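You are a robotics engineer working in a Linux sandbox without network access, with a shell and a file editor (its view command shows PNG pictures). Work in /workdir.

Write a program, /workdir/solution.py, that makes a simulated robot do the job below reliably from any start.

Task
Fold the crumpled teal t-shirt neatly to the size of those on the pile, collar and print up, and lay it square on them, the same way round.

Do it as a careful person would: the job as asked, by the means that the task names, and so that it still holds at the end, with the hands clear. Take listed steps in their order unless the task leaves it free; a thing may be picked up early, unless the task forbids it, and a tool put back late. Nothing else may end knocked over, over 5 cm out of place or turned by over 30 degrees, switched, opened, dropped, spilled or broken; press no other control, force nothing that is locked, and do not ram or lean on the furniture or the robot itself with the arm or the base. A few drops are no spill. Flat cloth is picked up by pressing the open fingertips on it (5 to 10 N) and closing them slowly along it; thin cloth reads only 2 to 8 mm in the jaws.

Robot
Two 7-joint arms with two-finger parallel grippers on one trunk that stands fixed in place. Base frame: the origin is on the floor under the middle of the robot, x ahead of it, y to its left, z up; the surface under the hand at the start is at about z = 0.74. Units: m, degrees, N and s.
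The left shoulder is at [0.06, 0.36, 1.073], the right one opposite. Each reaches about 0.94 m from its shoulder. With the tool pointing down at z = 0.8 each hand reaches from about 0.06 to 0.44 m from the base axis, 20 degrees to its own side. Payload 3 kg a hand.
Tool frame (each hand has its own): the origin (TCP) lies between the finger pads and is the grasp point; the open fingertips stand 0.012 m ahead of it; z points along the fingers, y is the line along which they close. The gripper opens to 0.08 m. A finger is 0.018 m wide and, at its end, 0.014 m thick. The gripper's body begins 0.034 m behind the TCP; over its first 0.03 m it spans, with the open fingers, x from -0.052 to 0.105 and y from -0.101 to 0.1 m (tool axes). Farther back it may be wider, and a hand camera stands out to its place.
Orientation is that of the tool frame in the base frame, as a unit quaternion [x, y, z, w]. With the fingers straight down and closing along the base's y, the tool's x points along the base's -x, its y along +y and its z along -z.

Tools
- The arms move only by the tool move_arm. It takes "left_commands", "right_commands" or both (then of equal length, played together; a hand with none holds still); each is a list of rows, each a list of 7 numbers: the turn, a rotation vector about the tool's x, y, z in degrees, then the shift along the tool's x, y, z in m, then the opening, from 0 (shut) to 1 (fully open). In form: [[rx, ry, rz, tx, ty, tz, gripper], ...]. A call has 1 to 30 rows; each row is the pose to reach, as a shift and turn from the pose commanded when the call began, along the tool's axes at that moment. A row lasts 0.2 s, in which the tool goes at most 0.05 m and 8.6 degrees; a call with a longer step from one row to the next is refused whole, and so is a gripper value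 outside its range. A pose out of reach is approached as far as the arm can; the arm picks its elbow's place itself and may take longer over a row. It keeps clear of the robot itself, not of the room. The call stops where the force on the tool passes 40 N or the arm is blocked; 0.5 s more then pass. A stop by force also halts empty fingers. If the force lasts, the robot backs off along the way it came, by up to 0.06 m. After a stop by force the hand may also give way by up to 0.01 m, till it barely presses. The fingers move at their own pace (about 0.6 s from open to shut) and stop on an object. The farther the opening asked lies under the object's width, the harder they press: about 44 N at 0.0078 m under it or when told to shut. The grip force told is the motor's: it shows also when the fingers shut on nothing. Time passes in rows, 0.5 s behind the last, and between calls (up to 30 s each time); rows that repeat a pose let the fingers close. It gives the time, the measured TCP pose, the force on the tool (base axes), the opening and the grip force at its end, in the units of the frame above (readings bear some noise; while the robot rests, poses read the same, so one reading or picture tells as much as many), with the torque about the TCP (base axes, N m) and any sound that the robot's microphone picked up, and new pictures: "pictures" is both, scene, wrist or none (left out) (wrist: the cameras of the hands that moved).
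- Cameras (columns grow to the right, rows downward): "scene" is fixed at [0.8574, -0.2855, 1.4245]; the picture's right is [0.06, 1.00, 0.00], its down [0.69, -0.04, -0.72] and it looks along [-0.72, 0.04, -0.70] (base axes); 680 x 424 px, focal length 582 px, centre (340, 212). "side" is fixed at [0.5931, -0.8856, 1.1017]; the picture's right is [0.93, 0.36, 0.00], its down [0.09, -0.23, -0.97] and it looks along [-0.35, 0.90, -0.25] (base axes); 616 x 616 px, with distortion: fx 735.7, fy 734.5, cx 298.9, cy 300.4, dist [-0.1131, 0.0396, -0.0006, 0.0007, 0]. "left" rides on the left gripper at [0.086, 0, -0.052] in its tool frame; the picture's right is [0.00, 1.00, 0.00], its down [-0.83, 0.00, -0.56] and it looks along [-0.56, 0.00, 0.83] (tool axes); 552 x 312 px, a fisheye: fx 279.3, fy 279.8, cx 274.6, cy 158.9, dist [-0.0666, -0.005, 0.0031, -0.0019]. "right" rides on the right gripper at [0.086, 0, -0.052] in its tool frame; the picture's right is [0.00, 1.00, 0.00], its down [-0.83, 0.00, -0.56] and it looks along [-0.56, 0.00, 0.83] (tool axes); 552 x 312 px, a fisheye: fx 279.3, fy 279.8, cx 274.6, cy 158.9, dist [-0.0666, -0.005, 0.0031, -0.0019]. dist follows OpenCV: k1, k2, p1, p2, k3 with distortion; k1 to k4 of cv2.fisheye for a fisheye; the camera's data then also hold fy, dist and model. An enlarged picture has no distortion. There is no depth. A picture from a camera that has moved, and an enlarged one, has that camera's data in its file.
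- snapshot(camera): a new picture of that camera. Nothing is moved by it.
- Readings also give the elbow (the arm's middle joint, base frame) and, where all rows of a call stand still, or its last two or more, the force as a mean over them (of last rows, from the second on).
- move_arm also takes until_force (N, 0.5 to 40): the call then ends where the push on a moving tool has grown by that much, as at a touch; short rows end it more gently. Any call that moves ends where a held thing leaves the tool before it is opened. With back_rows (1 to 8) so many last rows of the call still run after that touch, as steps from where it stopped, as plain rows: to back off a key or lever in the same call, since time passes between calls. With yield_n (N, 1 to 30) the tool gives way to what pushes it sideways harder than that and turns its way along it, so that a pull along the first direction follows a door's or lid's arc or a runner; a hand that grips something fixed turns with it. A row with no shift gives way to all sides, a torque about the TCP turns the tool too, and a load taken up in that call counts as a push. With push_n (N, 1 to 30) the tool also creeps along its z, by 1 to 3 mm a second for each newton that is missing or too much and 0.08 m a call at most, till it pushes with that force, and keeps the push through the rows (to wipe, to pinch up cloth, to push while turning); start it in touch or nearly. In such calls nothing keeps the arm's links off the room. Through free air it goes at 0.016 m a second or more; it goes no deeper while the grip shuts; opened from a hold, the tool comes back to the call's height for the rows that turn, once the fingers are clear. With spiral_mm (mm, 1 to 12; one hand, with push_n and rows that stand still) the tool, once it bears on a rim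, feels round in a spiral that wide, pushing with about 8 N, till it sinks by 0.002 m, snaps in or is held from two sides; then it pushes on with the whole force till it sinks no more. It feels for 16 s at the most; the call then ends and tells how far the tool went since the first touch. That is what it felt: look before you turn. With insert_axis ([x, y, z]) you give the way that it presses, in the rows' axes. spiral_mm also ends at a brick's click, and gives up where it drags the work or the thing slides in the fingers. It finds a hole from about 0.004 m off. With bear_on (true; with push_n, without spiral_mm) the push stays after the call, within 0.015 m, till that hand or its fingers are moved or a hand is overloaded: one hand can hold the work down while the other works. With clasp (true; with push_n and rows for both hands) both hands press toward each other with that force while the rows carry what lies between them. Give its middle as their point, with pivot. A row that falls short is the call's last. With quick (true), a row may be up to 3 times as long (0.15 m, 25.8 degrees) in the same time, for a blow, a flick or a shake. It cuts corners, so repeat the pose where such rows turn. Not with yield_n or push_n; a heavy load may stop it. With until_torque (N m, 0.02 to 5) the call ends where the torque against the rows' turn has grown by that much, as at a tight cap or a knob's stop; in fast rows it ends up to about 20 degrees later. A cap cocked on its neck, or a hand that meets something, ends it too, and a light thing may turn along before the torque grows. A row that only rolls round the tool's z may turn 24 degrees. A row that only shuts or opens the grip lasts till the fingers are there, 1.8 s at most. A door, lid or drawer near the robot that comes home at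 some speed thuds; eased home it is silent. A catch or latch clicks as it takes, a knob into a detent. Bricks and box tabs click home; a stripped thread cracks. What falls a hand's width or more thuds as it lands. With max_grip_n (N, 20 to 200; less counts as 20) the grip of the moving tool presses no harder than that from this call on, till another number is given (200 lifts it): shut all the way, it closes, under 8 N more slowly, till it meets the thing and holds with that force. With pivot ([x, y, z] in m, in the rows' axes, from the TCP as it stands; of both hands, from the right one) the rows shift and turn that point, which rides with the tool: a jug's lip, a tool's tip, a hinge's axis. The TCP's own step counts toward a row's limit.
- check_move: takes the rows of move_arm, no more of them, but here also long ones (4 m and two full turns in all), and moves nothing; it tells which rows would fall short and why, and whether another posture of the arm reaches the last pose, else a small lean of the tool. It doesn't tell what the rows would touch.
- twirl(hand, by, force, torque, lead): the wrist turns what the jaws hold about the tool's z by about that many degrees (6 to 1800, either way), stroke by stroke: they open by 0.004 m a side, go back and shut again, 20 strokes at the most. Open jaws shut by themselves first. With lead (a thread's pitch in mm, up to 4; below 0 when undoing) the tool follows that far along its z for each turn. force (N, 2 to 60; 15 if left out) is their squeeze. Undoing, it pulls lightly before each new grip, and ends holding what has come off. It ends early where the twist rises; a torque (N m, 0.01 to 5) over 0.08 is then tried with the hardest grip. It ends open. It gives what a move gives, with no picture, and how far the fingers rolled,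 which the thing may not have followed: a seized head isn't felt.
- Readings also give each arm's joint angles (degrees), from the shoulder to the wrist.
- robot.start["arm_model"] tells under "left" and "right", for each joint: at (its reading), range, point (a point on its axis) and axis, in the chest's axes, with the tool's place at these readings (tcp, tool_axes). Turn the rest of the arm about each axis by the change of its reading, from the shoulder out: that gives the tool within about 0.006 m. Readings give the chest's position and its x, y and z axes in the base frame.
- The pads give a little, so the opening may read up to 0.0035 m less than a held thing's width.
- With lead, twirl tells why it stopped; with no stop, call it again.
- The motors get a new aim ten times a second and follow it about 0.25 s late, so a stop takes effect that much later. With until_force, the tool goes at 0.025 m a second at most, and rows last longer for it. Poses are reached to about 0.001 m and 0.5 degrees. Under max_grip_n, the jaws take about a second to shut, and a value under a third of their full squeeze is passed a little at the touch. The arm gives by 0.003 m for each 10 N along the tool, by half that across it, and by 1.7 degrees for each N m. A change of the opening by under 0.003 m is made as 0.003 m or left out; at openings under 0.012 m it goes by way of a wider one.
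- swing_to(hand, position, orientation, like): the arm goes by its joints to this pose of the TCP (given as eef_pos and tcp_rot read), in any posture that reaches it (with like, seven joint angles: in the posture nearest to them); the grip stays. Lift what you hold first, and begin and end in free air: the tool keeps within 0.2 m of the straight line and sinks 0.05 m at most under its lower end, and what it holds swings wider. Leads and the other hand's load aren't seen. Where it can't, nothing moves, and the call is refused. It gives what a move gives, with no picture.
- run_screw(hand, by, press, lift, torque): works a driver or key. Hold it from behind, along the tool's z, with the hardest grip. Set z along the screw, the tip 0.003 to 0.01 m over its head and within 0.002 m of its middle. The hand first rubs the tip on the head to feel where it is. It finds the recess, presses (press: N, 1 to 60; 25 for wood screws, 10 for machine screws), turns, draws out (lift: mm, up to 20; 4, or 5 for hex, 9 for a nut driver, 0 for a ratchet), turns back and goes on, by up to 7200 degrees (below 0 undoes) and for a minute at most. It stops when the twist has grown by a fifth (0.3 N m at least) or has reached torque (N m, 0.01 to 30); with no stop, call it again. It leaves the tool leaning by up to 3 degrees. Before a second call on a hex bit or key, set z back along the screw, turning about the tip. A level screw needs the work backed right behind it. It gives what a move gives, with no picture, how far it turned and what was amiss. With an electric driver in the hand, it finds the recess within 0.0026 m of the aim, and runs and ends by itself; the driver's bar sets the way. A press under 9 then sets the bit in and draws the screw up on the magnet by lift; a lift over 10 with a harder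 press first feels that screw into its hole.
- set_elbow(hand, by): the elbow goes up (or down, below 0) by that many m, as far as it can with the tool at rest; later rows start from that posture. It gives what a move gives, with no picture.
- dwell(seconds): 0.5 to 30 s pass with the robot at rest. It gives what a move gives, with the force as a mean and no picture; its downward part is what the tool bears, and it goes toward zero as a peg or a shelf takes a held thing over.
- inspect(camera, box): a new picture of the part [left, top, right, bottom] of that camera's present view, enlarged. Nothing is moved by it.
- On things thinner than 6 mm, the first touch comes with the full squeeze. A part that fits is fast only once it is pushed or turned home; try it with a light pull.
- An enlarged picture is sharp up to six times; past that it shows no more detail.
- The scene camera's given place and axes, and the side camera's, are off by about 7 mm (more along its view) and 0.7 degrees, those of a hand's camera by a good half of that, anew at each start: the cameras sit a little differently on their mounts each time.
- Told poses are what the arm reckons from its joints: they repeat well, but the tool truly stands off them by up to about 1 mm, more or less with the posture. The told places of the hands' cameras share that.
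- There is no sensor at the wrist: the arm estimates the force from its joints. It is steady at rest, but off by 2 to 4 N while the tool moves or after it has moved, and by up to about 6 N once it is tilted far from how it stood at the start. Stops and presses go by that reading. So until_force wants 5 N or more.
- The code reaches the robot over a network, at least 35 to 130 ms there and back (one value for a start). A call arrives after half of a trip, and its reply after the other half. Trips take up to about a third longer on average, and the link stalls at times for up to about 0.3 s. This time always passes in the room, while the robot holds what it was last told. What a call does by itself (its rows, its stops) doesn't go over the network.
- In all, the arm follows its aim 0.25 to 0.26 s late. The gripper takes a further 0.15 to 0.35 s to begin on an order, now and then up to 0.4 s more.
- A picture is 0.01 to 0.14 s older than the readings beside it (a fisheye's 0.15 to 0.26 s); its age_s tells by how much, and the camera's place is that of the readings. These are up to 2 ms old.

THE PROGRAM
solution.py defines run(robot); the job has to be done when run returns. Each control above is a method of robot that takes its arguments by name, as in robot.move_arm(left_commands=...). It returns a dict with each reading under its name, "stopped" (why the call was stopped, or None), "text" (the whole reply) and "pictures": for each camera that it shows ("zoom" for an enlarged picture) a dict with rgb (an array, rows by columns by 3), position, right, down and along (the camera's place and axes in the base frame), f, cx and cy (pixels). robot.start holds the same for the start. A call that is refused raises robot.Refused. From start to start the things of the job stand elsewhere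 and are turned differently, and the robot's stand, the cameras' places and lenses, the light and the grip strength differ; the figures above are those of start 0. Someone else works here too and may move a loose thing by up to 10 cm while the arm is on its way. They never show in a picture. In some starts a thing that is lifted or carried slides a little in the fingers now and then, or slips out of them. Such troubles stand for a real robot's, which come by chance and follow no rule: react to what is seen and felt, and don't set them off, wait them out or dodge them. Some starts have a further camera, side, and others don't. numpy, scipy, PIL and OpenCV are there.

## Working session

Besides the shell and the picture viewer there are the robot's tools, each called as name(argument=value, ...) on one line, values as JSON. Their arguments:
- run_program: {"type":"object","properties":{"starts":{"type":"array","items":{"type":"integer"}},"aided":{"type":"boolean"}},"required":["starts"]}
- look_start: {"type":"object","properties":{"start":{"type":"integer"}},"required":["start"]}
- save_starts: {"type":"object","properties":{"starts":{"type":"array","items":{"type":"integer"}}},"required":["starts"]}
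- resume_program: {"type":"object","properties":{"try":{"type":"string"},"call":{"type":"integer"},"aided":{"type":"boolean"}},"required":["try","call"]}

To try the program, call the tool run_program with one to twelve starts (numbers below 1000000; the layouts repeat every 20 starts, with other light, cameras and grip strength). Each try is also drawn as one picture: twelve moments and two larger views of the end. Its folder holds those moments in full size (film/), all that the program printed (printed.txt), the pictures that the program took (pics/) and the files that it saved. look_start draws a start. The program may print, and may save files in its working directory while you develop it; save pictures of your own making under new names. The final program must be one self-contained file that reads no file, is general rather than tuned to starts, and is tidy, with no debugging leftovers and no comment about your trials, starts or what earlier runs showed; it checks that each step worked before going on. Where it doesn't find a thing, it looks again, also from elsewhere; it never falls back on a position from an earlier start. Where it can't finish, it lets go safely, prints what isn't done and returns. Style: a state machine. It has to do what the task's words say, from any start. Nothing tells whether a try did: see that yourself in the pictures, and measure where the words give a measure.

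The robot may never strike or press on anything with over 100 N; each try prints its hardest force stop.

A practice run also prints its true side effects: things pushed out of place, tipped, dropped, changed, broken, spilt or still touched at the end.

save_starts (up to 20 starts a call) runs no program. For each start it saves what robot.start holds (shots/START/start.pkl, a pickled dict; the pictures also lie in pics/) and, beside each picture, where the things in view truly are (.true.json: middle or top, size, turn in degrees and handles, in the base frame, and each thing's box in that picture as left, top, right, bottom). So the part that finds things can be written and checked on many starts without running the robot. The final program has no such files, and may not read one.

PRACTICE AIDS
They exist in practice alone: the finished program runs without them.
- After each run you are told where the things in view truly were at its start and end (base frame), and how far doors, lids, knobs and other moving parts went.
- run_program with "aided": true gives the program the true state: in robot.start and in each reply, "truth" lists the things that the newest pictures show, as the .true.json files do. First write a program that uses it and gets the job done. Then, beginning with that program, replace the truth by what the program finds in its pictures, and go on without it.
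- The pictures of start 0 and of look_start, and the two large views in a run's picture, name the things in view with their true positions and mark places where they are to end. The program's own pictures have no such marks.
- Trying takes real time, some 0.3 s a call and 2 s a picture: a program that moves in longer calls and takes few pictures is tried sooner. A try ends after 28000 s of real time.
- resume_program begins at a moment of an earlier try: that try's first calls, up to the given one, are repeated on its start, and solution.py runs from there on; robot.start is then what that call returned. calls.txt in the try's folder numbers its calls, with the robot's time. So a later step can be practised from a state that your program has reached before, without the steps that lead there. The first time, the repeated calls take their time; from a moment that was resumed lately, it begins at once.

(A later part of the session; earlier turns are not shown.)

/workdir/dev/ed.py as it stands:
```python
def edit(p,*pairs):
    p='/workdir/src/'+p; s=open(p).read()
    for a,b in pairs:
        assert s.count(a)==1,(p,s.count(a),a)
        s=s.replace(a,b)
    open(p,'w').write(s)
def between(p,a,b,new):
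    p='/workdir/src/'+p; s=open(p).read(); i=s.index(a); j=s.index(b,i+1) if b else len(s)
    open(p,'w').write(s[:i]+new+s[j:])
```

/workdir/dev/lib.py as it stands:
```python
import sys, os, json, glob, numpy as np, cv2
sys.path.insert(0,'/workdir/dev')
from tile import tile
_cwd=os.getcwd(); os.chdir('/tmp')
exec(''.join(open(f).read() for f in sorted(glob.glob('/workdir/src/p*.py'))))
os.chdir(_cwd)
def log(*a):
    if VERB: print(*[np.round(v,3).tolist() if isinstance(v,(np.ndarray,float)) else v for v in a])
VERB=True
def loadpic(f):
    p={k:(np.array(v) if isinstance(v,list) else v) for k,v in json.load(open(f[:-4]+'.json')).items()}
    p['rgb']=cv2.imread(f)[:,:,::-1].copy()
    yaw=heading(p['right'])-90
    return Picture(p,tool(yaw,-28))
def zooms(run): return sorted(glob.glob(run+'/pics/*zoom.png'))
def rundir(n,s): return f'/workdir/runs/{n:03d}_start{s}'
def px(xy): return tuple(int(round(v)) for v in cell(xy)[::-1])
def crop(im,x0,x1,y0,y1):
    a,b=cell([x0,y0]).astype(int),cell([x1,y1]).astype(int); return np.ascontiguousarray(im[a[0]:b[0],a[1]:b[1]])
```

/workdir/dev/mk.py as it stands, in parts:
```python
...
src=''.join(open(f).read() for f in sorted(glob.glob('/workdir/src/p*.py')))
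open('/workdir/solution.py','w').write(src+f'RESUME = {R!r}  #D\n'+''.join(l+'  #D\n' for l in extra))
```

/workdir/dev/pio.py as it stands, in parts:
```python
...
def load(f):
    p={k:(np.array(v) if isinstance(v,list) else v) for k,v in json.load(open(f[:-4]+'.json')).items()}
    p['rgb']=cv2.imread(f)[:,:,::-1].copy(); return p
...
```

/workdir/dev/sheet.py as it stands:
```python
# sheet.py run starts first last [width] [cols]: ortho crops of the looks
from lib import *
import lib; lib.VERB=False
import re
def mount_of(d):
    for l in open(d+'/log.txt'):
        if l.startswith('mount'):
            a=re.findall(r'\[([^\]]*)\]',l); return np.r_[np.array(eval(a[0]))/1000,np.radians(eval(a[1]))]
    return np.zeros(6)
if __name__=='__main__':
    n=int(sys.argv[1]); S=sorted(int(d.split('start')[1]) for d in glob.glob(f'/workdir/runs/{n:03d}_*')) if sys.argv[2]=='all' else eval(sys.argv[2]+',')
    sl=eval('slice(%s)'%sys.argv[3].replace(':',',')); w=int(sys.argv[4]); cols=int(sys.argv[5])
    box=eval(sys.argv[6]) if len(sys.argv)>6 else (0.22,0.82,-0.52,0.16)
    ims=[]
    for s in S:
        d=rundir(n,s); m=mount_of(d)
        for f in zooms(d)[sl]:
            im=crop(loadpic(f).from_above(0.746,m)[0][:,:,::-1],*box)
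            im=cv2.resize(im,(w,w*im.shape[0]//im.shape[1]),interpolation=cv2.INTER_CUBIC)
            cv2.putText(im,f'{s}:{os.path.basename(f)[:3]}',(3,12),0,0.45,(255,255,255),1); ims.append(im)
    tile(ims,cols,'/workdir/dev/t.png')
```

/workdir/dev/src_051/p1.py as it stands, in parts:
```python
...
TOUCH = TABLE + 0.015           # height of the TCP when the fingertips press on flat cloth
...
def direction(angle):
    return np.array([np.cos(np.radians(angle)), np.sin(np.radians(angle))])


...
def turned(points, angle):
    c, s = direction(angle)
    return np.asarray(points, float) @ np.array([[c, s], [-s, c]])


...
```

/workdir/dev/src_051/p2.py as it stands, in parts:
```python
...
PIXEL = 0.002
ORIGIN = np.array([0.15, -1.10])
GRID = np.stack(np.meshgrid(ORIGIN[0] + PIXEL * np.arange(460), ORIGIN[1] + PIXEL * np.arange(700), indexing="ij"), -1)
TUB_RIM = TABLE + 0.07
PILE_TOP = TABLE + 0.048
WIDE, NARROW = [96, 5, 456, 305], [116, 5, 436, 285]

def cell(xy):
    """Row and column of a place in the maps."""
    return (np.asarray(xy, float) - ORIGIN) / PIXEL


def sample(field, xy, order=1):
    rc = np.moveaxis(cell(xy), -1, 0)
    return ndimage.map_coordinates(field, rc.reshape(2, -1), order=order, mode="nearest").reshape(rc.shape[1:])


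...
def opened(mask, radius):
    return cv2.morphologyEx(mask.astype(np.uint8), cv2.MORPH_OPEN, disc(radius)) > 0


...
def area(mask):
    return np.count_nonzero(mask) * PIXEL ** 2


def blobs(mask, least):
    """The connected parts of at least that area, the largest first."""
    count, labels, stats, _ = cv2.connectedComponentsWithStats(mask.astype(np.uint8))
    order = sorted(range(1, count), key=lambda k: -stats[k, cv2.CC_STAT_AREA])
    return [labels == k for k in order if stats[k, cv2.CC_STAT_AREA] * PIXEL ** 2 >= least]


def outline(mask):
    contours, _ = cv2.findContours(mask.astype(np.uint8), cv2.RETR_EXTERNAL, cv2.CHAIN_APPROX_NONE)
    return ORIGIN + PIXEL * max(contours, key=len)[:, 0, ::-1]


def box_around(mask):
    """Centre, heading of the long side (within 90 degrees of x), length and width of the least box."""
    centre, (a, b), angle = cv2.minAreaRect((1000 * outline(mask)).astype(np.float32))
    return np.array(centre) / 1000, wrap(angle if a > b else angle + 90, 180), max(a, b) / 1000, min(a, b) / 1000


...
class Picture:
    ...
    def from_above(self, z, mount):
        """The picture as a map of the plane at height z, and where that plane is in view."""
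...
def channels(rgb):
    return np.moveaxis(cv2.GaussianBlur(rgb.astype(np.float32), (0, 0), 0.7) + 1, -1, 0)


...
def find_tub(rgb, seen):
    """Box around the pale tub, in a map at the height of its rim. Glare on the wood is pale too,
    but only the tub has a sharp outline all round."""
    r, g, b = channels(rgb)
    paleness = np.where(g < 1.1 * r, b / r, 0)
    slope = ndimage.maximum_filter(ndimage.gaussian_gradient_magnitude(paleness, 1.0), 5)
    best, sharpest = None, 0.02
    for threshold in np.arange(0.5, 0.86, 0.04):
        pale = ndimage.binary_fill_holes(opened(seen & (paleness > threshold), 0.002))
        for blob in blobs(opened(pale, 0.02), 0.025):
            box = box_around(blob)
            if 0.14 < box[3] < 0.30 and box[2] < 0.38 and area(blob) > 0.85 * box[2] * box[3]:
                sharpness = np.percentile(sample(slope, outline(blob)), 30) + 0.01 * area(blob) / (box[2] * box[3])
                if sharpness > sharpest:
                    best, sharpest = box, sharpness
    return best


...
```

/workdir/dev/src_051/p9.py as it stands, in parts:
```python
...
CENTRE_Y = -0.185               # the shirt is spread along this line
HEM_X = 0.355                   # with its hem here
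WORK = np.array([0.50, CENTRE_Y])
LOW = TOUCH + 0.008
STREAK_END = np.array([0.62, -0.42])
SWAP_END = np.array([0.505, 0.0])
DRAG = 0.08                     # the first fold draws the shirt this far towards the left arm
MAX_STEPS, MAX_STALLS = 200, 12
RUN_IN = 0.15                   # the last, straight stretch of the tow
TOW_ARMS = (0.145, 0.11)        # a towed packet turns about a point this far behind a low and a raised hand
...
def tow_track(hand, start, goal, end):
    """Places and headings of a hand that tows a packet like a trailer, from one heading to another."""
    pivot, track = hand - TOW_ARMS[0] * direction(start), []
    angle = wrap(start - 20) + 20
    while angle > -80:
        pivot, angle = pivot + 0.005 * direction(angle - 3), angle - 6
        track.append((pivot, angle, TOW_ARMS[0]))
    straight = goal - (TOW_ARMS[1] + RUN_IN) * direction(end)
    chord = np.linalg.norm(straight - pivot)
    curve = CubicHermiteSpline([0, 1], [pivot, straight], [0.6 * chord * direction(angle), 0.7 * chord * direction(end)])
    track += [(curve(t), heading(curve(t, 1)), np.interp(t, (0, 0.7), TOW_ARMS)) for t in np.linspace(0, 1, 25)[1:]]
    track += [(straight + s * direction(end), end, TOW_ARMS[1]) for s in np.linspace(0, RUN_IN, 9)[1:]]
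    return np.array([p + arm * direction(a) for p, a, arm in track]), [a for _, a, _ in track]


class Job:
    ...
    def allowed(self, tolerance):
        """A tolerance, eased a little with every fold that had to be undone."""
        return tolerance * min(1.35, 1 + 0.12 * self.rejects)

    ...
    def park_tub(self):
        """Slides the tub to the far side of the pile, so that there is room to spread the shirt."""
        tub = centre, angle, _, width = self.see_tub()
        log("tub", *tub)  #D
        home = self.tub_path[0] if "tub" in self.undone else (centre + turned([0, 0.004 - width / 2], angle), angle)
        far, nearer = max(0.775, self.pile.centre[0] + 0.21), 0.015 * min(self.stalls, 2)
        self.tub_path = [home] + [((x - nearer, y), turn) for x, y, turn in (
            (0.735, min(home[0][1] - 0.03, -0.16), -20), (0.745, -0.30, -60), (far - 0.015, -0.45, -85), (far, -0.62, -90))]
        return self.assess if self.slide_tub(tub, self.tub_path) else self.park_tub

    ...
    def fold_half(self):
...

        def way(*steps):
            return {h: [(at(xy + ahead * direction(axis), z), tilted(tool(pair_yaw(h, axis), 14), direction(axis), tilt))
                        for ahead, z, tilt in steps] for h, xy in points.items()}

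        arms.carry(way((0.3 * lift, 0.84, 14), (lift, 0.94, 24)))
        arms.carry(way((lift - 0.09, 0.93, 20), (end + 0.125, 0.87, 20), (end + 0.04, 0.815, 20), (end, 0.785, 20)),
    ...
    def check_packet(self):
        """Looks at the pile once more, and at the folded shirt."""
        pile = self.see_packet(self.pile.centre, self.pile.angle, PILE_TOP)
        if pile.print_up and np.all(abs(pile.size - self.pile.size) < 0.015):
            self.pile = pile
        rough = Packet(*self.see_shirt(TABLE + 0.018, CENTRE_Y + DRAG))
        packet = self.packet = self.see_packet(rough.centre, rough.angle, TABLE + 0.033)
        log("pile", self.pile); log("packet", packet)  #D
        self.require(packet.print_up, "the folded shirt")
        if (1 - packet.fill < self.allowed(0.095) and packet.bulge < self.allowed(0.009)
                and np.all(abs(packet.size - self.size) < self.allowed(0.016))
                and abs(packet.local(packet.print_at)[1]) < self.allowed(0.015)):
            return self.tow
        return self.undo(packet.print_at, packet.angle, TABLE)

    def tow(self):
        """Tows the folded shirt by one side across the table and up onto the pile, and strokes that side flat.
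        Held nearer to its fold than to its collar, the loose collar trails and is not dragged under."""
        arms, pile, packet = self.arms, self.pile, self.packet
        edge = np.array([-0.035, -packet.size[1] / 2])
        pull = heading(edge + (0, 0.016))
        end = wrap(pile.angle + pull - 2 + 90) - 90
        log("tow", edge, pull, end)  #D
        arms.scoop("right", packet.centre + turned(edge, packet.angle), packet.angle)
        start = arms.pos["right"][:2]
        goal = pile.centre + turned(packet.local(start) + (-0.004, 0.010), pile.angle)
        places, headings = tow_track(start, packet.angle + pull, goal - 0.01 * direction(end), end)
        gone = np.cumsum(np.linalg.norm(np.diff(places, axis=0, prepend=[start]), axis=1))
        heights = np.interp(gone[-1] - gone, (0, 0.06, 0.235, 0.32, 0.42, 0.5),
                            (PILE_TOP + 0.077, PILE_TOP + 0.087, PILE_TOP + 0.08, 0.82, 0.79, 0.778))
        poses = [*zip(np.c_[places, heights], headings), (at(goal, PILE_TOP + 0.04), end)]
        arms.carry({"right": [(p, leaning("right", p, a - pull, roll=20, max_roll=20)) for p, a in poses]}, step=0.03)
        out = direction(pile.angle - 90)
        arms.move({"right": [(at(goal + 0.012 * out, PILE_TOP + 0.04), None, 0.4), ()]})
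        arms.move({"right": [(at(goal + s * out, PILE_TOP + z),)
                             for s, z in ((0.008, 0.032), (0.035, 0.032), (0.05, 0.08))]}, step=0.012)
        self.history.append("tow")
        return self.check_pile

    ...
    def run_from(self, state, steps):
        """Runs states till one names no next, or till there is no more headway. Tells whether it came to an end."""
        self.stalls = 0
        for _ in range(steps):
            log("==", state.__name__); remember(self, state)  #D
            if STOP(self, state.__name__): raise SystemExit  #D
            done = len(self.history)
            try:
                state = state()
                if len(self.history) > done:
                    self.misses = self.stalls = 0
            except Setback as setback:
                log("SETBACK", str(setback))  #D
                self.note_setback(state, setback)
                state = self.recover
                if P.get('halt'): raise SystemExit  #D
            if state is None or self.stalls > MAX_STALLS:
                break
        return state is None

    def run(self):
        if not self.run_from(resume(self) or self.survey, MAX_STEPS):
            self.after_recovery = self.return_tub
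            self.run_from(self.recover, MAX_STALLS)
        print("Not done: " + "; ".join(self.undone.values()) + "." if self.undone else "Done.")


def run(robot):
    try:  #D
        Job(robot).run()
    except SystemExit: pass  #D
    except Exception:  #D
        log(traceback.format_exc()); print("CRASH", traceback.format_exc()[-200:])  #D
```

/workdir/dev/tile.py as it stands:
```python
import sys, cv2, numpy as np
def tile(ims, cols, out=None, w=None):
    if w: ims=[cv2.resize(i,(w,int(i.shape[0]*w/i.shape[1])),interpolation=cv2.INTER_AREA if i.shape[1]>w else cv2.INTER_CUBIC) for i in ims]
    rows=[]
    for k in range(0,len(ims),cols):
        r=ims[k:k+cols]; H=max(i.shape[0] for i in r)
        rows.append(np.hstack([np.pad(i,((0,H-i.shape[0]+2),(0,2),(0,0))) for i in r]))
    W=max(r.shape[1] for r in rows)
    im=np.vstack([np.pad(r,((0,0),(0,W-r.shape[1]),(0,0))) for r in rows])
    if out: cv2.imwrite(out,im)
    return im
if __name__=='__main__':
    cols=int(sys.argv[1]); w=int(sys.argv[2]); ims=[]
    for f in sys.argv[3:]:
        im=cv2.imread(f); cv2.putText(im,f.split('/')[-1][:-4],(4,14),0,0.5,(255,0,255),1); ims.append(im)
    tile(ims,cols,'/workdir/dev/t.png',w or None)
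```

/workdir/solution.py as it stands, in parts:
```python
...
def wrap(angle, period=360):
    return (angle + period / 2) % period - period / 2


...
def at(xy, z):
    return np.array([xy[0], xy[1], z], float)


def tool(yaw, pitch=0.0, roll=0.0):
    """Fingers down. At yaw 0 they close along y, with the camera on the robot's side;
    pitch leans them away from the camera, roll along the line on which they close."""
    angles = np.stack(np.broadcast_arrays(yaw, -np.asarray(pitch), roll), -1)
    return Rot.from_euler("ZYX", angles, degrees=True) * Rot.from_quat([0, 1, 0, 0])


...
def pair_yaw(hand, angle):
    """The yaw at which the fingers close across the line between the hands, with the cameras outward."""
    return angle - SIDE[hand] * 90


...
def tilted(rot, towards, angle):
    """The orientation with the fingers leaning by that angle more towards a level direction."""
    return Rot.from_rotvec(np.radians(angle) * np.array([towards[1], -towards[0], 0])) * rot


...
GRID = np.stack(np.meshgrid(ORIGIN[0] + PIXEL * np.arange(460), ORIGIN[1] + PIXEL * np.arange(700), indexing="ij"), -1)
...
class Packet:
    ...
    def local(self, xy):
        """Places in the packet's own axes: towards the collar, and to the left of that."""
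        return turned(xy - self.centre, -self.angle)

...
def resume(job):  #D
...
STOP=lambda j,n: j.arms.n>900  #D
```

View /workdir/dev/t.png

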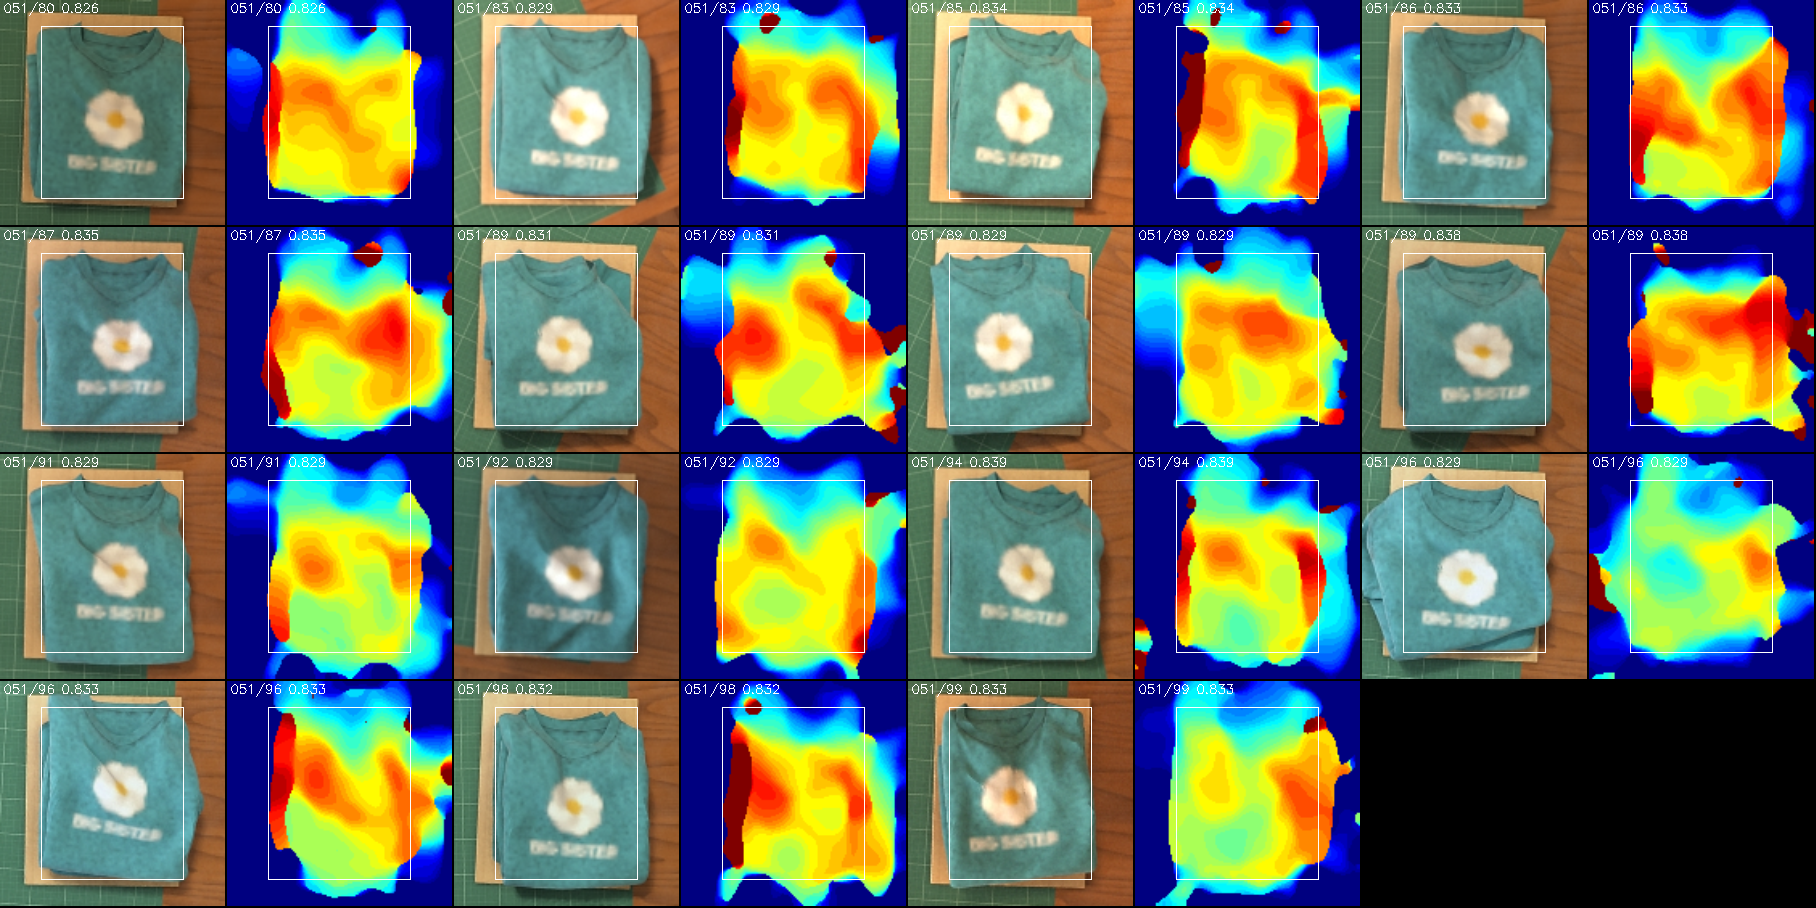

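```bash
cd /workdir/dev; grep -n -B5 -A5 "held thing" ../runs/051_start87/log.txt | grep -v truth | cut -c1-330 | head -60; sed -n 1,400p ../runs/051_start87/log.txt | grep -E "^(==|tub|SETB|mount)" | head -30
```

```text
252-   [178] move_arm 2s t=393.5  l:[0.742, -0.017, 0.786] F[0, 1, 2] w43.7 r:[0.744, -0.166, 0.786] F[0, 0, 0] w44.0
253-   [179] move_arm 4s t=394.8  l:[0.742, -0.016, 0.766] F[-1, 2, 2] w43.7 r:[0.744, -0.165, 0.766] F[0, 0, 0] w44.0
254-   [180] move_arm 9s t=396.3  l:[0.742, -0.016, 0.76] F[-1, 2, 3] w43.7 r:[0.744, -0.165, 0.76] F[0, 0, 1] w44.0
255-   [181] move_arm 5s t=397.2  l:[0.742, -0.017, 0.758] F[-1, 2, 3] w43.7 r:[0.744, -0.165, 0.758] F[1, 1, 3] w44.0
256-   [182] move_arm 5s t=398.0  l:[0.742, -0.017, 0.758] F[0, 1, 6] w43.7 r:[0.744, -0.165, 0.758] F[0, 0, 5] w44.0
257:   [183] move_arm 16s t=399.8 stopped in row 1 (right hand): the held thing left the tool; the commanded pose is now the measured one l:[0.742, -0.017, 0.758] F[1, 2, 2] w3.8 r:[0.744, -0.165, 0.759] F[0, 0, 2] w1.9
258:off left 0 1 0.004 [0.742, -0.017, 0.758] [25.1, 64.7, 3.0, 65.0, 14.1, 44.7, -71.8] left joints allow a turn about the tool's z of: [160.0, -130.0] right joints allow a turn about the tool's z of: [220.0, -150.0] stopped in row 1 (right hand): the held thing left the tool; the commanded pose is now the measured one
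259:off right 0 1 0.004 [0.744, -0.165, 0.759] [11.2, 53.0, 3.3, 86.3, 17.3, 39.3, -91.5] left joints allow a turn about the tool's z of: [160.0, -130.0] right joints allow a turn about the tool's z of: [220.0, -150.0] stopped in row 1 (right hand): the held thing left the tool; the commanded pose is now the measured one
260-   [184] move_arm 8s t=400.8  l:[0.742, -0.017, 0.759] F[0, 1, 2] w3.8 r:[0.744, -0.166, 0.76] F[0, 0, 0] w1.9
261-   [185] move_arm 13s t=402.4  l:[0.791, -0.016, 0.939] F[-1, -1, 0] w3.5 r:[0.792, -0.164, 0.939] F[1, 1, -2] w1.9
262-   [186] move_arm 30s t=406.1  l:[0.456, -0.024, 0.784] F[0, 0, 0] w3.5 r:[0.458, -0.172, 0.785] F[2, 1, 0] w1.9
263-   [187] move_arm 12s t=407.4  l:[0.456, -0.024, 0.784] F[0, 0, 1] w27.5 r:[0.458, -0.172, 0.785] F[2, 1, 0] w27.8
264-   [188] move_arm 12s t=409.0  l:[0.411, -0.025, 0.858] F[0, 1, 1] w27.5 r:[0.412, -0.173, 0.86] F[-1, 0, -1] w27.8
--
758-   [544] move_arm 3s t=1093.8  r:[0.576, -0.021, 0.781] F[-1, 0, 0] w44.6
759-   [545] move_arm 7s t=1095.1  r:[0.576, -0.02, 0.764] F[-2, 0, 4] w44.6
760-   [546] move_arm 5s t=1095.9  r:[0.576, -0.02, 0.761] F[-4, -1, 13] w44.8
761-scoop 10.664
762-   [547] move_arm 5s t=1096.7  r:[0.576, -0.017, 0.759] F[-4, -1, 16] w45.1
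763:   [548] move_arm 11s t=1098.6 stopped in row 3 (right hand): the held thing left the tool; the commanded pose is now the measured one r:[0.577, -0.025, 0.761] F[-1, 0, 6] w18.9
764:off right 2 3 0.01 [0.577, -0.025, 0.761] [40.6, 43.9, -5.3, 101.0, -13.0, 46.7, -131.2] right joints allow a turn about the tool's z of: [290.0, -90.0] stopped in row 3 (right hand): the held thing left the tool; the commanded pose is now the measured one
765-   [549] move_arm 40s t=1104.6  r:[0.577, -0.023, 0.76] F[0, -3, 15] w8.9
766-   [550] move_arm 50s t=1111.4  r:[0.6, -0.372, 0.792] F[0, 1, 0] w7.8
767-   [551] move_arm 47s t=1117.7  r:[0.49, -0.773, 0.827] F[1, 1, 0] w7.8
768-   [552] move_arm 8s t=1118.7  r:[0.492, -0.785, 0.826] F[1, -1, -1] w31.6
769-   [553] move_arm 14s t=1121.1  r:[0.499, -0.822, 0.867] F[0, 0, -2] w31.6
== survey
mount [0.716, -3.04, -6.115] [-0.147, 0.259, -0.49] [189, 84] 0.756
== park_tub
tub [0.652, 0.052] -9.462 0.289 0.217
== park_tub
tub [0.874, -0.579] -90.0 0.366 0.228
== park_tub
tub [0.879, -0.657] -90.0 0.286 0.214
== park_tub
tub [0.875, -0.582] -90.0 0.368 0.23
== park_tub
tub [0.88, -0.659] -90.0 0.286 0.216
== park_tub
tub [0.88, -0.621] -90.0 0.286 0.216
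== assess
== streak
== assess
== lay
== assess
== lay
== assess
== lay
== assess
== fold_left
== fold_right
== fold_half
== check_packet
== streak
== assess
== streak
```

```bash
cd /workdir/dev; grep -h "^tub" ../runs/05[01]_*/log.txt | awk '{print $(NF-1), $NF}' | sort | uniq -c | awk '{printf "%s:%sx%s ", $1,$2,$3}'; echo; python3 - <<'E'
from lib import *
import lib; lib.VERB=False
from sheet import mount_of
d=rundir(51,87); m=mount_of(d); Z=zooms(d)
ims=[]
for f in Z[5:11]:
    P=loadpic(f); rgb,seen=P.from_above(TUB_RIM,m); t=find_tub(rgb,seen); im=rgb[:,:,::-1].copy()
    if t:
        c,a,l,w=t; pts=c+turned(np.array([[1,1],[1,-1],[-1,-1],[-1,1]])*(l/2,w/2),a); cv2.polylines(im,[cell(pts)[:,::-1].astype(np.int32)],True,(0,0,255),1)
        r,cc=cell(c).astype(int); im=im[max(0,r-130):max(0,r-130)+220,max(0,cc-140):max(0,cc-140)+280]
    ims.append(cv2.resize(im,(420,330))); print(t)
tile(ims,3,'/workdir/dev/t.png')
E
```

```text
1:0.283x0.213 1:0.284x0.214 4:0.284x0.216 1:0.285x0.215 1:0.285x0.216 1:0.286x0.214 1:0.286x0.215 9:0.286x0.216 2:0.286x0.217 2:0.286x0.218 2:0.286x0.22 2:0.287x0.216 2:0.287x0.217 1:0.287x0.218 2:0.288x0.214 5:0.288x0.216 2:0.289x0.217 1:0.289x0.218 1:0.29x0.218 2:0.29x0.22 1:0.291x0.218 1:0.292x0.216 1:0.294x0.216 1:0.294x0.222 1:0.298x0.226 1:0.336x0.228 1:0.338x0.23 1:0.36x0.226 1:0.364x0.23 1:0.366x0.228 1:0.368x0.23 
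(array([0.65186487, 0.0521892 ]), -9.462326049804688, 0.28901348876953126, 0.21667788696289061)
(array([ 0.874, -0.579]), -90.0, 0.366, 0.228)
(array([ 0.879, -0.657]), -90.0, 0.28599993896484377, 0.21399996948242186)
(array([ 0.88 , -0.622]), -90.0, 0.28399993896484377, 0.21599996948242187)
(array([ 0.88 , -0.659]), -90.0, 0.286, 0.216)
(array([ 0.88 , -0.621]), -90.0, 0.28599993896484377, 0.21599996948242187)
```

View /workdir/dev/t.png

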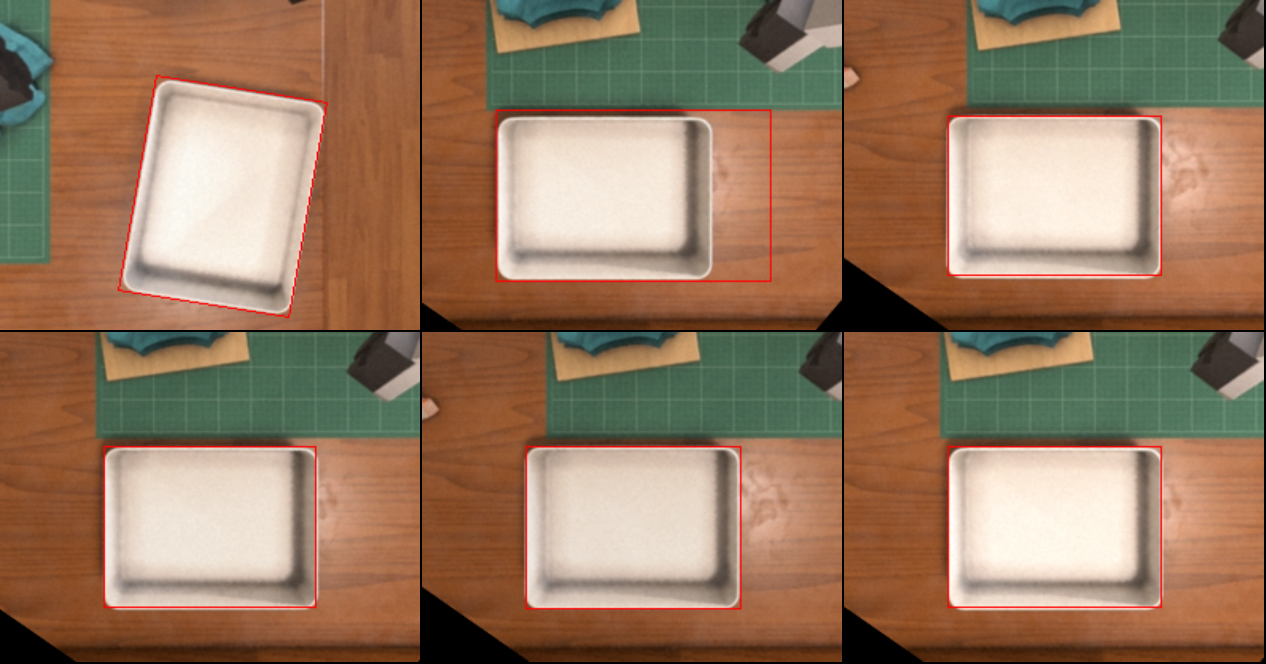

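```bash
cd /workdir/dev; cat > tubs.py <<'E'
from lib import *
import lib; lib.VERB=False
from sheet import mount_of
def cands(rgb, seen):
    r, g, b = channels(rgb)
    paleness = np.where(g < 1.1 * r, b / r, 0)
    slope = ndimage.maximum_filter(ndimage.gaussian_gradient_magnitude(paleness, 1.0), 5); out=[]
    for threshold in np.arange(0.5, 0.86, 0.04):
        pale = ndimage.binary_fill_holes(opened(seen & (paleness > threshold), 0.002))
        for blob in blobs(opened(pale, 0.02), 0.025):
            box = box_around(blob)
            if 0.14 < box[3] < 0.30 and box[2] < 0.38 and area(blob) > 0.85 * box[2] * box[3]:
                out.append((threshold,box,np.percentile(sample(slope, outline(blob)), (5,10,30)),area(blob)/(box[2]*box[3])))
    return out
R=[]
for n in (41,49,50,51):
  for d in sorted(glob.glob(f'/workdir/runs/{n:03d}_*')):
    m=mount_of(d); Z=zooms(d); k=-1; ks=[]; st=''
    for l in open(d+'/log.txt'):
        if l.startswith('== '): st=l[3:].strip()
        if '] inspect' in l:
            k+=1
            if st in('park_tub','return_tub') or k==2: ks.append(k)
    for k in ks:
        R.append((d[-12:],k,cands(*loadpic(Z[k]).from_above(TUB_RIM,m))))
pickle.dump(R,open('/tmp/tubs.pkl','wb')); print(len(R))
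E
python3 tubs.py; python3 - <<'E'
import pickle,numpy as np
R=pickle.load(open('/tmp/tubs.pkl','rb'))
print('none',[(a,k) for a,k,c in R if not c])
for name,f in dict(old=lambda c:c[2][2]+0.01*c[3],p10=lambda c:c[2][1]+0.01*c[3],p5=lambda c:c[2][0]+0.01*c[3],fill=lambda c:c[2][2]+0.5*c[3],both=lambda c:c[2][1]+0.3*c[3]).items():
    S=np.array([(*max(c,key=f)[1][2:],*max(c,key=f)[2],max(c,key=f)[3]) for _,_,c in R if c]); print(name,np.percentile(S,(0,2,50,95,100),axis=0).T.round(3).tolist(),(S[:,0]>0.30).sum())
E
```

```text
308
none [('/049_start24', 6), ('/049_start24', 7), ('/049_start29', 6), ('/049_start29', 7)]
old [[0.254, 0.282, 0.287, 0.298, 0.372], [0.21, 0.214, 0.218, 0.227, 0.261], [0.001, 0.007, 0.074, 0.114, 0.137], [0.007, 0.01, 0.082, 0.117, 0.141], [0.086, 0.093, 0.12, 0.15, 0.177], [0.867, 0.899, 0.985, 1.004, 1.007]] 14
p10 [[0.278, 0.283, 0.288, 0.293, 0.309], [0.212, 0.214, 0.218, 0.223, 0.247], [0.001, 0.034, 0.075, 0.114, 0.137], [0.018, 0.05, 0.082, 0.117, 0.141], [0.086, 0.093, 0.12, 0.15, 0.177], [0.867, 0.941, 0.985, 1.003, 1.007]] 6
p5 [[0.278, 0.282, 0.288, 0.292, 0.308], [0.21, 0.214, 0.218, 0.224, 0.247], [0.001, 0.034, 0.075, 0.114, 0.137], [0.018, 0.05, 0.082, 0.117, 0.141], [0.086, 0.092, 0.12, 0.15, 0.177], [0.866, 0.941, 0.986, 1.004, 1.007]] 4
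fill [[0.278, 0.282, 0.287, 0.291, 0.308], [0.21, 0.214, 0.217, 0.222, 0.27], [0.001, 0.034, 0.075, 0.114, 0.137], [0.016, 0.049, 0.082, 0.117, 0.141], [0.086, 0.092, 0.12, 0.15, 0.177], [0.867, 0.941, 0.987, 1.004, 1.007]] 4
both [[0.278, 0.282, 0.287, 0.291, 0.308], [0.193, 0.214, 0.217, 0.222, 0.247], [0.001, 0.034, 0.075, 0.114, 0.137], [0.015, 0.05, 0.082, 0.117, 0.141], [0.018, 0.092, 0.12, 0.15, 0.177], [0.879, 0.941, 0.987, 1.004, 1.007]] 4
```

```bash
cd /workdir/dev; python3 - <<'E'
from ed import *
edit('p2.py',
("""                sharpness = np.percentile(sample(slope, outline(blob)), 30) + 0.01 * area(blob) / (box[2] * box[3])
""","""                sharpness = np.percentile(sample(slope, outline(blob)), 10) + 0.01 * area(blob) / (box[2] * box[3])
"""),
("""GRID = np.stack(np.meshgrid(ORIGIN[0] + PIXEL * np.arange(460), ORIGIN[1] + PIXEL * np.arange(700), indexing="ij"), -1)
""","""GRID = ORIGIN + PIXEL * np.stack(np.indices((460, 700)), -1)     # the places in a map of the table
"""),
("WIDE, NARROW = [96, 5, 456, 305], [116, 5, 436, 285]","WIDE, NARROW = [96, 5, 456, 305], [116, 5, 436, 285]            # parts of the hand camera's view"),
)
edit('p9.py',
("WORK = np.array([0.50, CENTRE_Y])\nLOW = TOUCH + 0.008\nSTREAK_END = np.array([0.62, -0.42])\nSWAP_END = np.array([0.505, 0.0])\n",
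 "LOW = TOUCH + 0.008             # height of the hands when they put the shirt down\nSTREAK_END = np.array([0.62, -0.42])\nSWAP_END = np.array([0.505, 0.0])\n"),
("(-0.004, 0.010)","(-0.004, 0.012)"),
("""    curve = CubicHermiteSpline([0, 1], [pivot, straight], [0.6 * chord * direction(angle), 0.7 * chord * direction(end)])
""","""    tangents = [0.6 * chord * direction(angle), 0.7 * chord * direction(end)]
    curve = CubicHermiteSpline([0, 1], [pivot, straight], tangents)
"""),
("""        self.tub_path = [home] + [((x - nearer, y), turn) for x, y, turn in (
            (0.735, min(home[0][1] - 0.03, -0.16), -20), (0.745, -0.30, -60), (far - 0.015, -0.45, -85), (far, -0.62, -90))]
""","""        stations = [(0.735, min(home[0][1] - 0.03, -0.16), -20), (0.745, -0.30, -60),
                    (far - 0.015, -0.45, -85), (far, -0.62, -90)]
        self.tub_path = [home] + [((x - nearer, y), turn) for x, y, turn in stations]
"""),
("""            except Setback as setback:
                log("SETBACK", str(setback))  #D
""","""            except (Setback, *SENSELESS_PICTURE) as setback:
                log("SETBACK", str(setback), "" if isinstance(setback, Setback) else traceback.format_exc())  #D
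                print(f"Setback in {state.__name__}: {setback}")
"""),
("RUN_IN = 0.15 ","SENSELESS_PICTURE = (ValueError, IndexError, cv2.error)      # raised where a measure meets an empty outline\nRUN_IN = 0.15 "),
)
E
grep -n "WORK\b" ../src/*.py; grep -n "if (heap.print_up" -B8 -A8 ../src/p9.py
```

```text
447-        closeups(self)  #D
448-        if heap.peak < pile.top + 0.014:
449-            raise Setback("the shirt is neither on the table nor on the pile")
450-        beyond = abs(pile.local(heap.edge)).max(0) - pile.size / 2
451-        print_off = pile.local(heap.print_at) - pile.local(pile.print_at)
452-        shoulders = min(heap.height_at(pile.centre + turned((pile.size[0] / 2 - 0.028, y), pile.angle))
453-                        for y in (0.055, -0.055))
454-        log("beyond", beyond, print_off, shoulders - pile.top, heap.peak - pile.top, heap.bulge)  #D
455:        if (heap.print_up and np.all(beyond < 0.021) and np.all(abs(print_off - (0.011, 0)) < 0.018)
456-                and abs(wrap(heap.angle - pile.angle, 90)) < self.allowed(7)
457-                and heap.bulge < 0.017 and shoulders > pile.top + 0.009 and heap.peak < pile.top + 0.06):
458-            del self.undone["shirt"]
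459-            return self.return_tub
460-        return self.undo(heap.print_at, pile.angle, PILE_TOP + 0.003)
461-
462-    def undo(self, print_at, angle, surface):
463-        """Plans to shake out a shirt that is not neat, by its collar."""
```

```bash
cd /workdir/dev; python3 - <<'E'
from ed import *
edit('p9.py',
("""        if (heap.print_up and np.all(beyond < 0.021) and np.all(abs(print_off - (0.011, 0)) < 0.018)
                and abs(wrap(heap.angle - pile.angle, 90)) < self.allowed(7)
                and heap.bulge < 0.017 and shoulders > pile.top + 0.009 and heap.peak < pile.top + 0.06):
""","""        square = (np.all(beyond < 0.021) and np.all(abs(print_off - (0.012, 0)) < self.allowed(0.014))
                  and abs(wrap(heap.angle - pile.angle, 90)) < self.allowed(7))
        smooth = heap.bulge < self.allowed(0.011) and shoulders > pile.top + 0.009 and heap.peak < pile.top + 0.06
        if heap.print_up and square and smooth:
"""),
("abs(packet.local(packet.print_at)[1]) < self.allowed(0.015)","abs(packet.local(packet.print_at)[1] + 0.002) < self.allowed(0.011)"),
)
E
cat > final.py <<'E'
# final.py: builds the clean solution.py
import re
src=''.join(open(f'/workdir/src/p{k}.py').read() for k in (1,2,3,9))
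src='\n'.join(l for l in src.split('\n') if not l.rstrip().endswith('#D'))
src=src.replace('resume(self) or ','').replace('def run(robot):\n        Job','def run(robot):\n    Job')
src=re.sub(r'\n+(# -{60,})',r'\n\n\n\1',src)
src=re.sub(r'\n{4,}','\n\n\n',src).rstrip()+'\n'
open('/workdir/solution.py','w').write(src)
E
python3 final.py; cd ..; python3 -c "import solution"; awk 'length>120{print FILENAME": "FNR": "length}' solution.py; python3 -m pyflakes solution.py 2>&1 | head; python3 - <<'E'
import re,ast
s=open('/workdir/solution.py').read(); t=ast.parse(s)
names=set()
for n in ast.walk(t):
    if isinstance(n,(ast.FunctionDef,ast.ClassDef)): names.add(n.name)
    if isinstance(n,ast.Name) and isinstance(n.ctx,ast.Store): names.add(n.id)
    if isinstance(n,ast.Attribute) and isinstance(n.ctx,ast.Store): names.add(n.attr)
    if isinstance(n,ast.arg): names.add(n.arg)
print([n for n in names if len(re.findall(r'\b'+n+r'\b',s))<2])
print(re.findall(r'.*\b(?:log|P\.get|STOP|truth|pickle|open\().*',s))
E
sed -n 1,48p solution.py; tail -55 solution.py
```

```text
solution.py: 1110: 121
python3.13: No module named pyflakes
[]
['    grey = np.log(rgb.astype(np.float32).mean(-1) + 8)', '        teal = opened(seen & green & (blueness > self.threshold) & np.logical_not(ignore), 0.002)']
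"""Fold the crumpled t-shirt like those on the pile and lay it on them.

The job is a state machine (class Job). Every state looks down at the table with the right
hand's camera, checks what the step before it achieved, does one step and names the next state.
Places are in the base frame, in metres; angles are in degrees unless they come from numpy.
"""
from itertools import takewhile

import cv2
import numpy as np
from scipy import ndimage, optimize
from scipy.interpolate import CubicHermiteSpline
from scipy.spatial.transform import Rotation as Rot


TABLE = 0.74
HANDS = ("left", "right")
SIDE = {"left": 1, "right": -1}
SHOULDER = {"left": np.array([0.06, 0.36, 1.073]), "right": np.array([0.06, -0.36, 1.073])}
LEFT_PARK = (0.32, 0.42, 1.12)
ASIDE = {"left": np.array([0, 0.10]), "right": np.zeros(2)}     # where swings begin and end, from a hand's work
TOUCH = TABLE + 0.015           # height of the TCP when the fingertips press on flat cloth
HOVER = TABLE + 0.17
CLEARANCE = 0.0015              # fingertips stay this far above the surface under the cloth
HELD = 0.0008                   # jaws that read less than this are empty
ALL_LAYERS = 0.005              # and with less than this they don't hold both halves of the folded shirt


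class Setback(Exception):
    """A step did not work out; the job lets go, looks again and plans anew."""


class OutOfSight(Setback):
    """The shirt is nowhere on the table."""


class Missed(Setback):
    """A pinch took nothing or too little; the cloth lies much as before."""


# ---------------------------------------------------------------- geometry

def unit(v):
    return np.asarray(v, float) / (np.linalg.norm(v) + 1e-12)


def heading(v):
    return np.degrees(np.arctan2(v[1], v[0]))

    def undo(self, print_at, angle, surface):
        """Plans to shake out a shirt that is not neat, by its collar."""
        self.rejects += 1
        self.plan = print_at + 0.085 * direction(angle), angle, surface
        return self.streak

    # -------- the machine

    def recover(self):
        self.arms.let_go()
        return self.after_recovery

    def note_setback(self, state, setback):
        """Chooses the state to go on with once the hands have let go."""
        self.stalls += 1
        self.misses += isinstance(setback, Missed)
        again = isinstance(setback, Missed) and self.misses < 4
        if state in (self.survey, self.park_tub, self.return_tub):
            self.after_recovery = state
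        elif again and state in (self.fold_right, self.fold_half):
            self.after_recovery = state
        elif again and state == self.tow:
            self.after_recovery = self.check_packet
        elif state != self.recover:
            self.after_recovery = self.assess
            if not again:
                self.history.append("setback")

    def run_from(self, state, steps):
        """Runs states till one names no next, or till there is no more headway. Tells whether it came to an end."""
        self.stalls = 0
        for _ in range(steps):
            done = len(self.history)
            try:
                state = state()
                if len(self.history) > done:
                    self.misses = self.stalls = 0
            except (Setback, *SENSELESS_PICTURE) as setback:
                print(f"Setback in {state.__name__}: {setback}")
                self.note_setback(state, setback)
                state = self.recover
            if state is None or self.stalls > MAX_STALLS:
                break
        return state is None

    def run(self):
        if not self.run_from(self.survey, MAX_STEPS):
            self.after_recovery = self.return_tub
            self.run_from(self.recover, MAX_STALLS)
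        print("Not done: " + "; ".join(self.undone.values()) + "." if self.undone else "Done.")


def run(robot):
    Job(robot).run()
```

```bash
cd /workdir/dev; sed -n 1110p ../solution.py; python3 - <<'E'
from ed import *
edit('p9.py',
("""        def way(*steps):
            return {h: [(at(xy + ahead * direction(axis), z), tilted(tool(pair_yaw(h, axis), 14), direction(axis), tilt))
                        for ahead, z, tilt in steps] for h, xy in points.items()}
""","""        def way(*steps):
            along = direction(axis)
            return {h: [(at(xy + ahead * along, z), tilted(tool(pair_yaw(h, axis), 14), along, tilt))
                        for ahead, z, tilt in steps] for h, xy in points.items()}
"""))
E
python3 final.py; cd ..; awk 'length>120{print FILENAME": "FNR": "length}' solution.py; python3 -c "
import solution,numpy as np
print(solution.GRID.shape,solution.GRID[0,0],solution.GRID[-1,-1],solution.GRID[1,0])"; cp solution.py dev/final_052.py; cp -r src dev/src_052; rm -rf __pycache__
```

```text
            return {h: [(at(xy + ahead * direction(axis), z), tilted(tool(pair_yaw(h, axis), 14), direction(axis), tilt))
(460, 700, 2) [ 0.15 -1.1 ] [1.068 0.298] [ 0.152 -1.1  ]
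```

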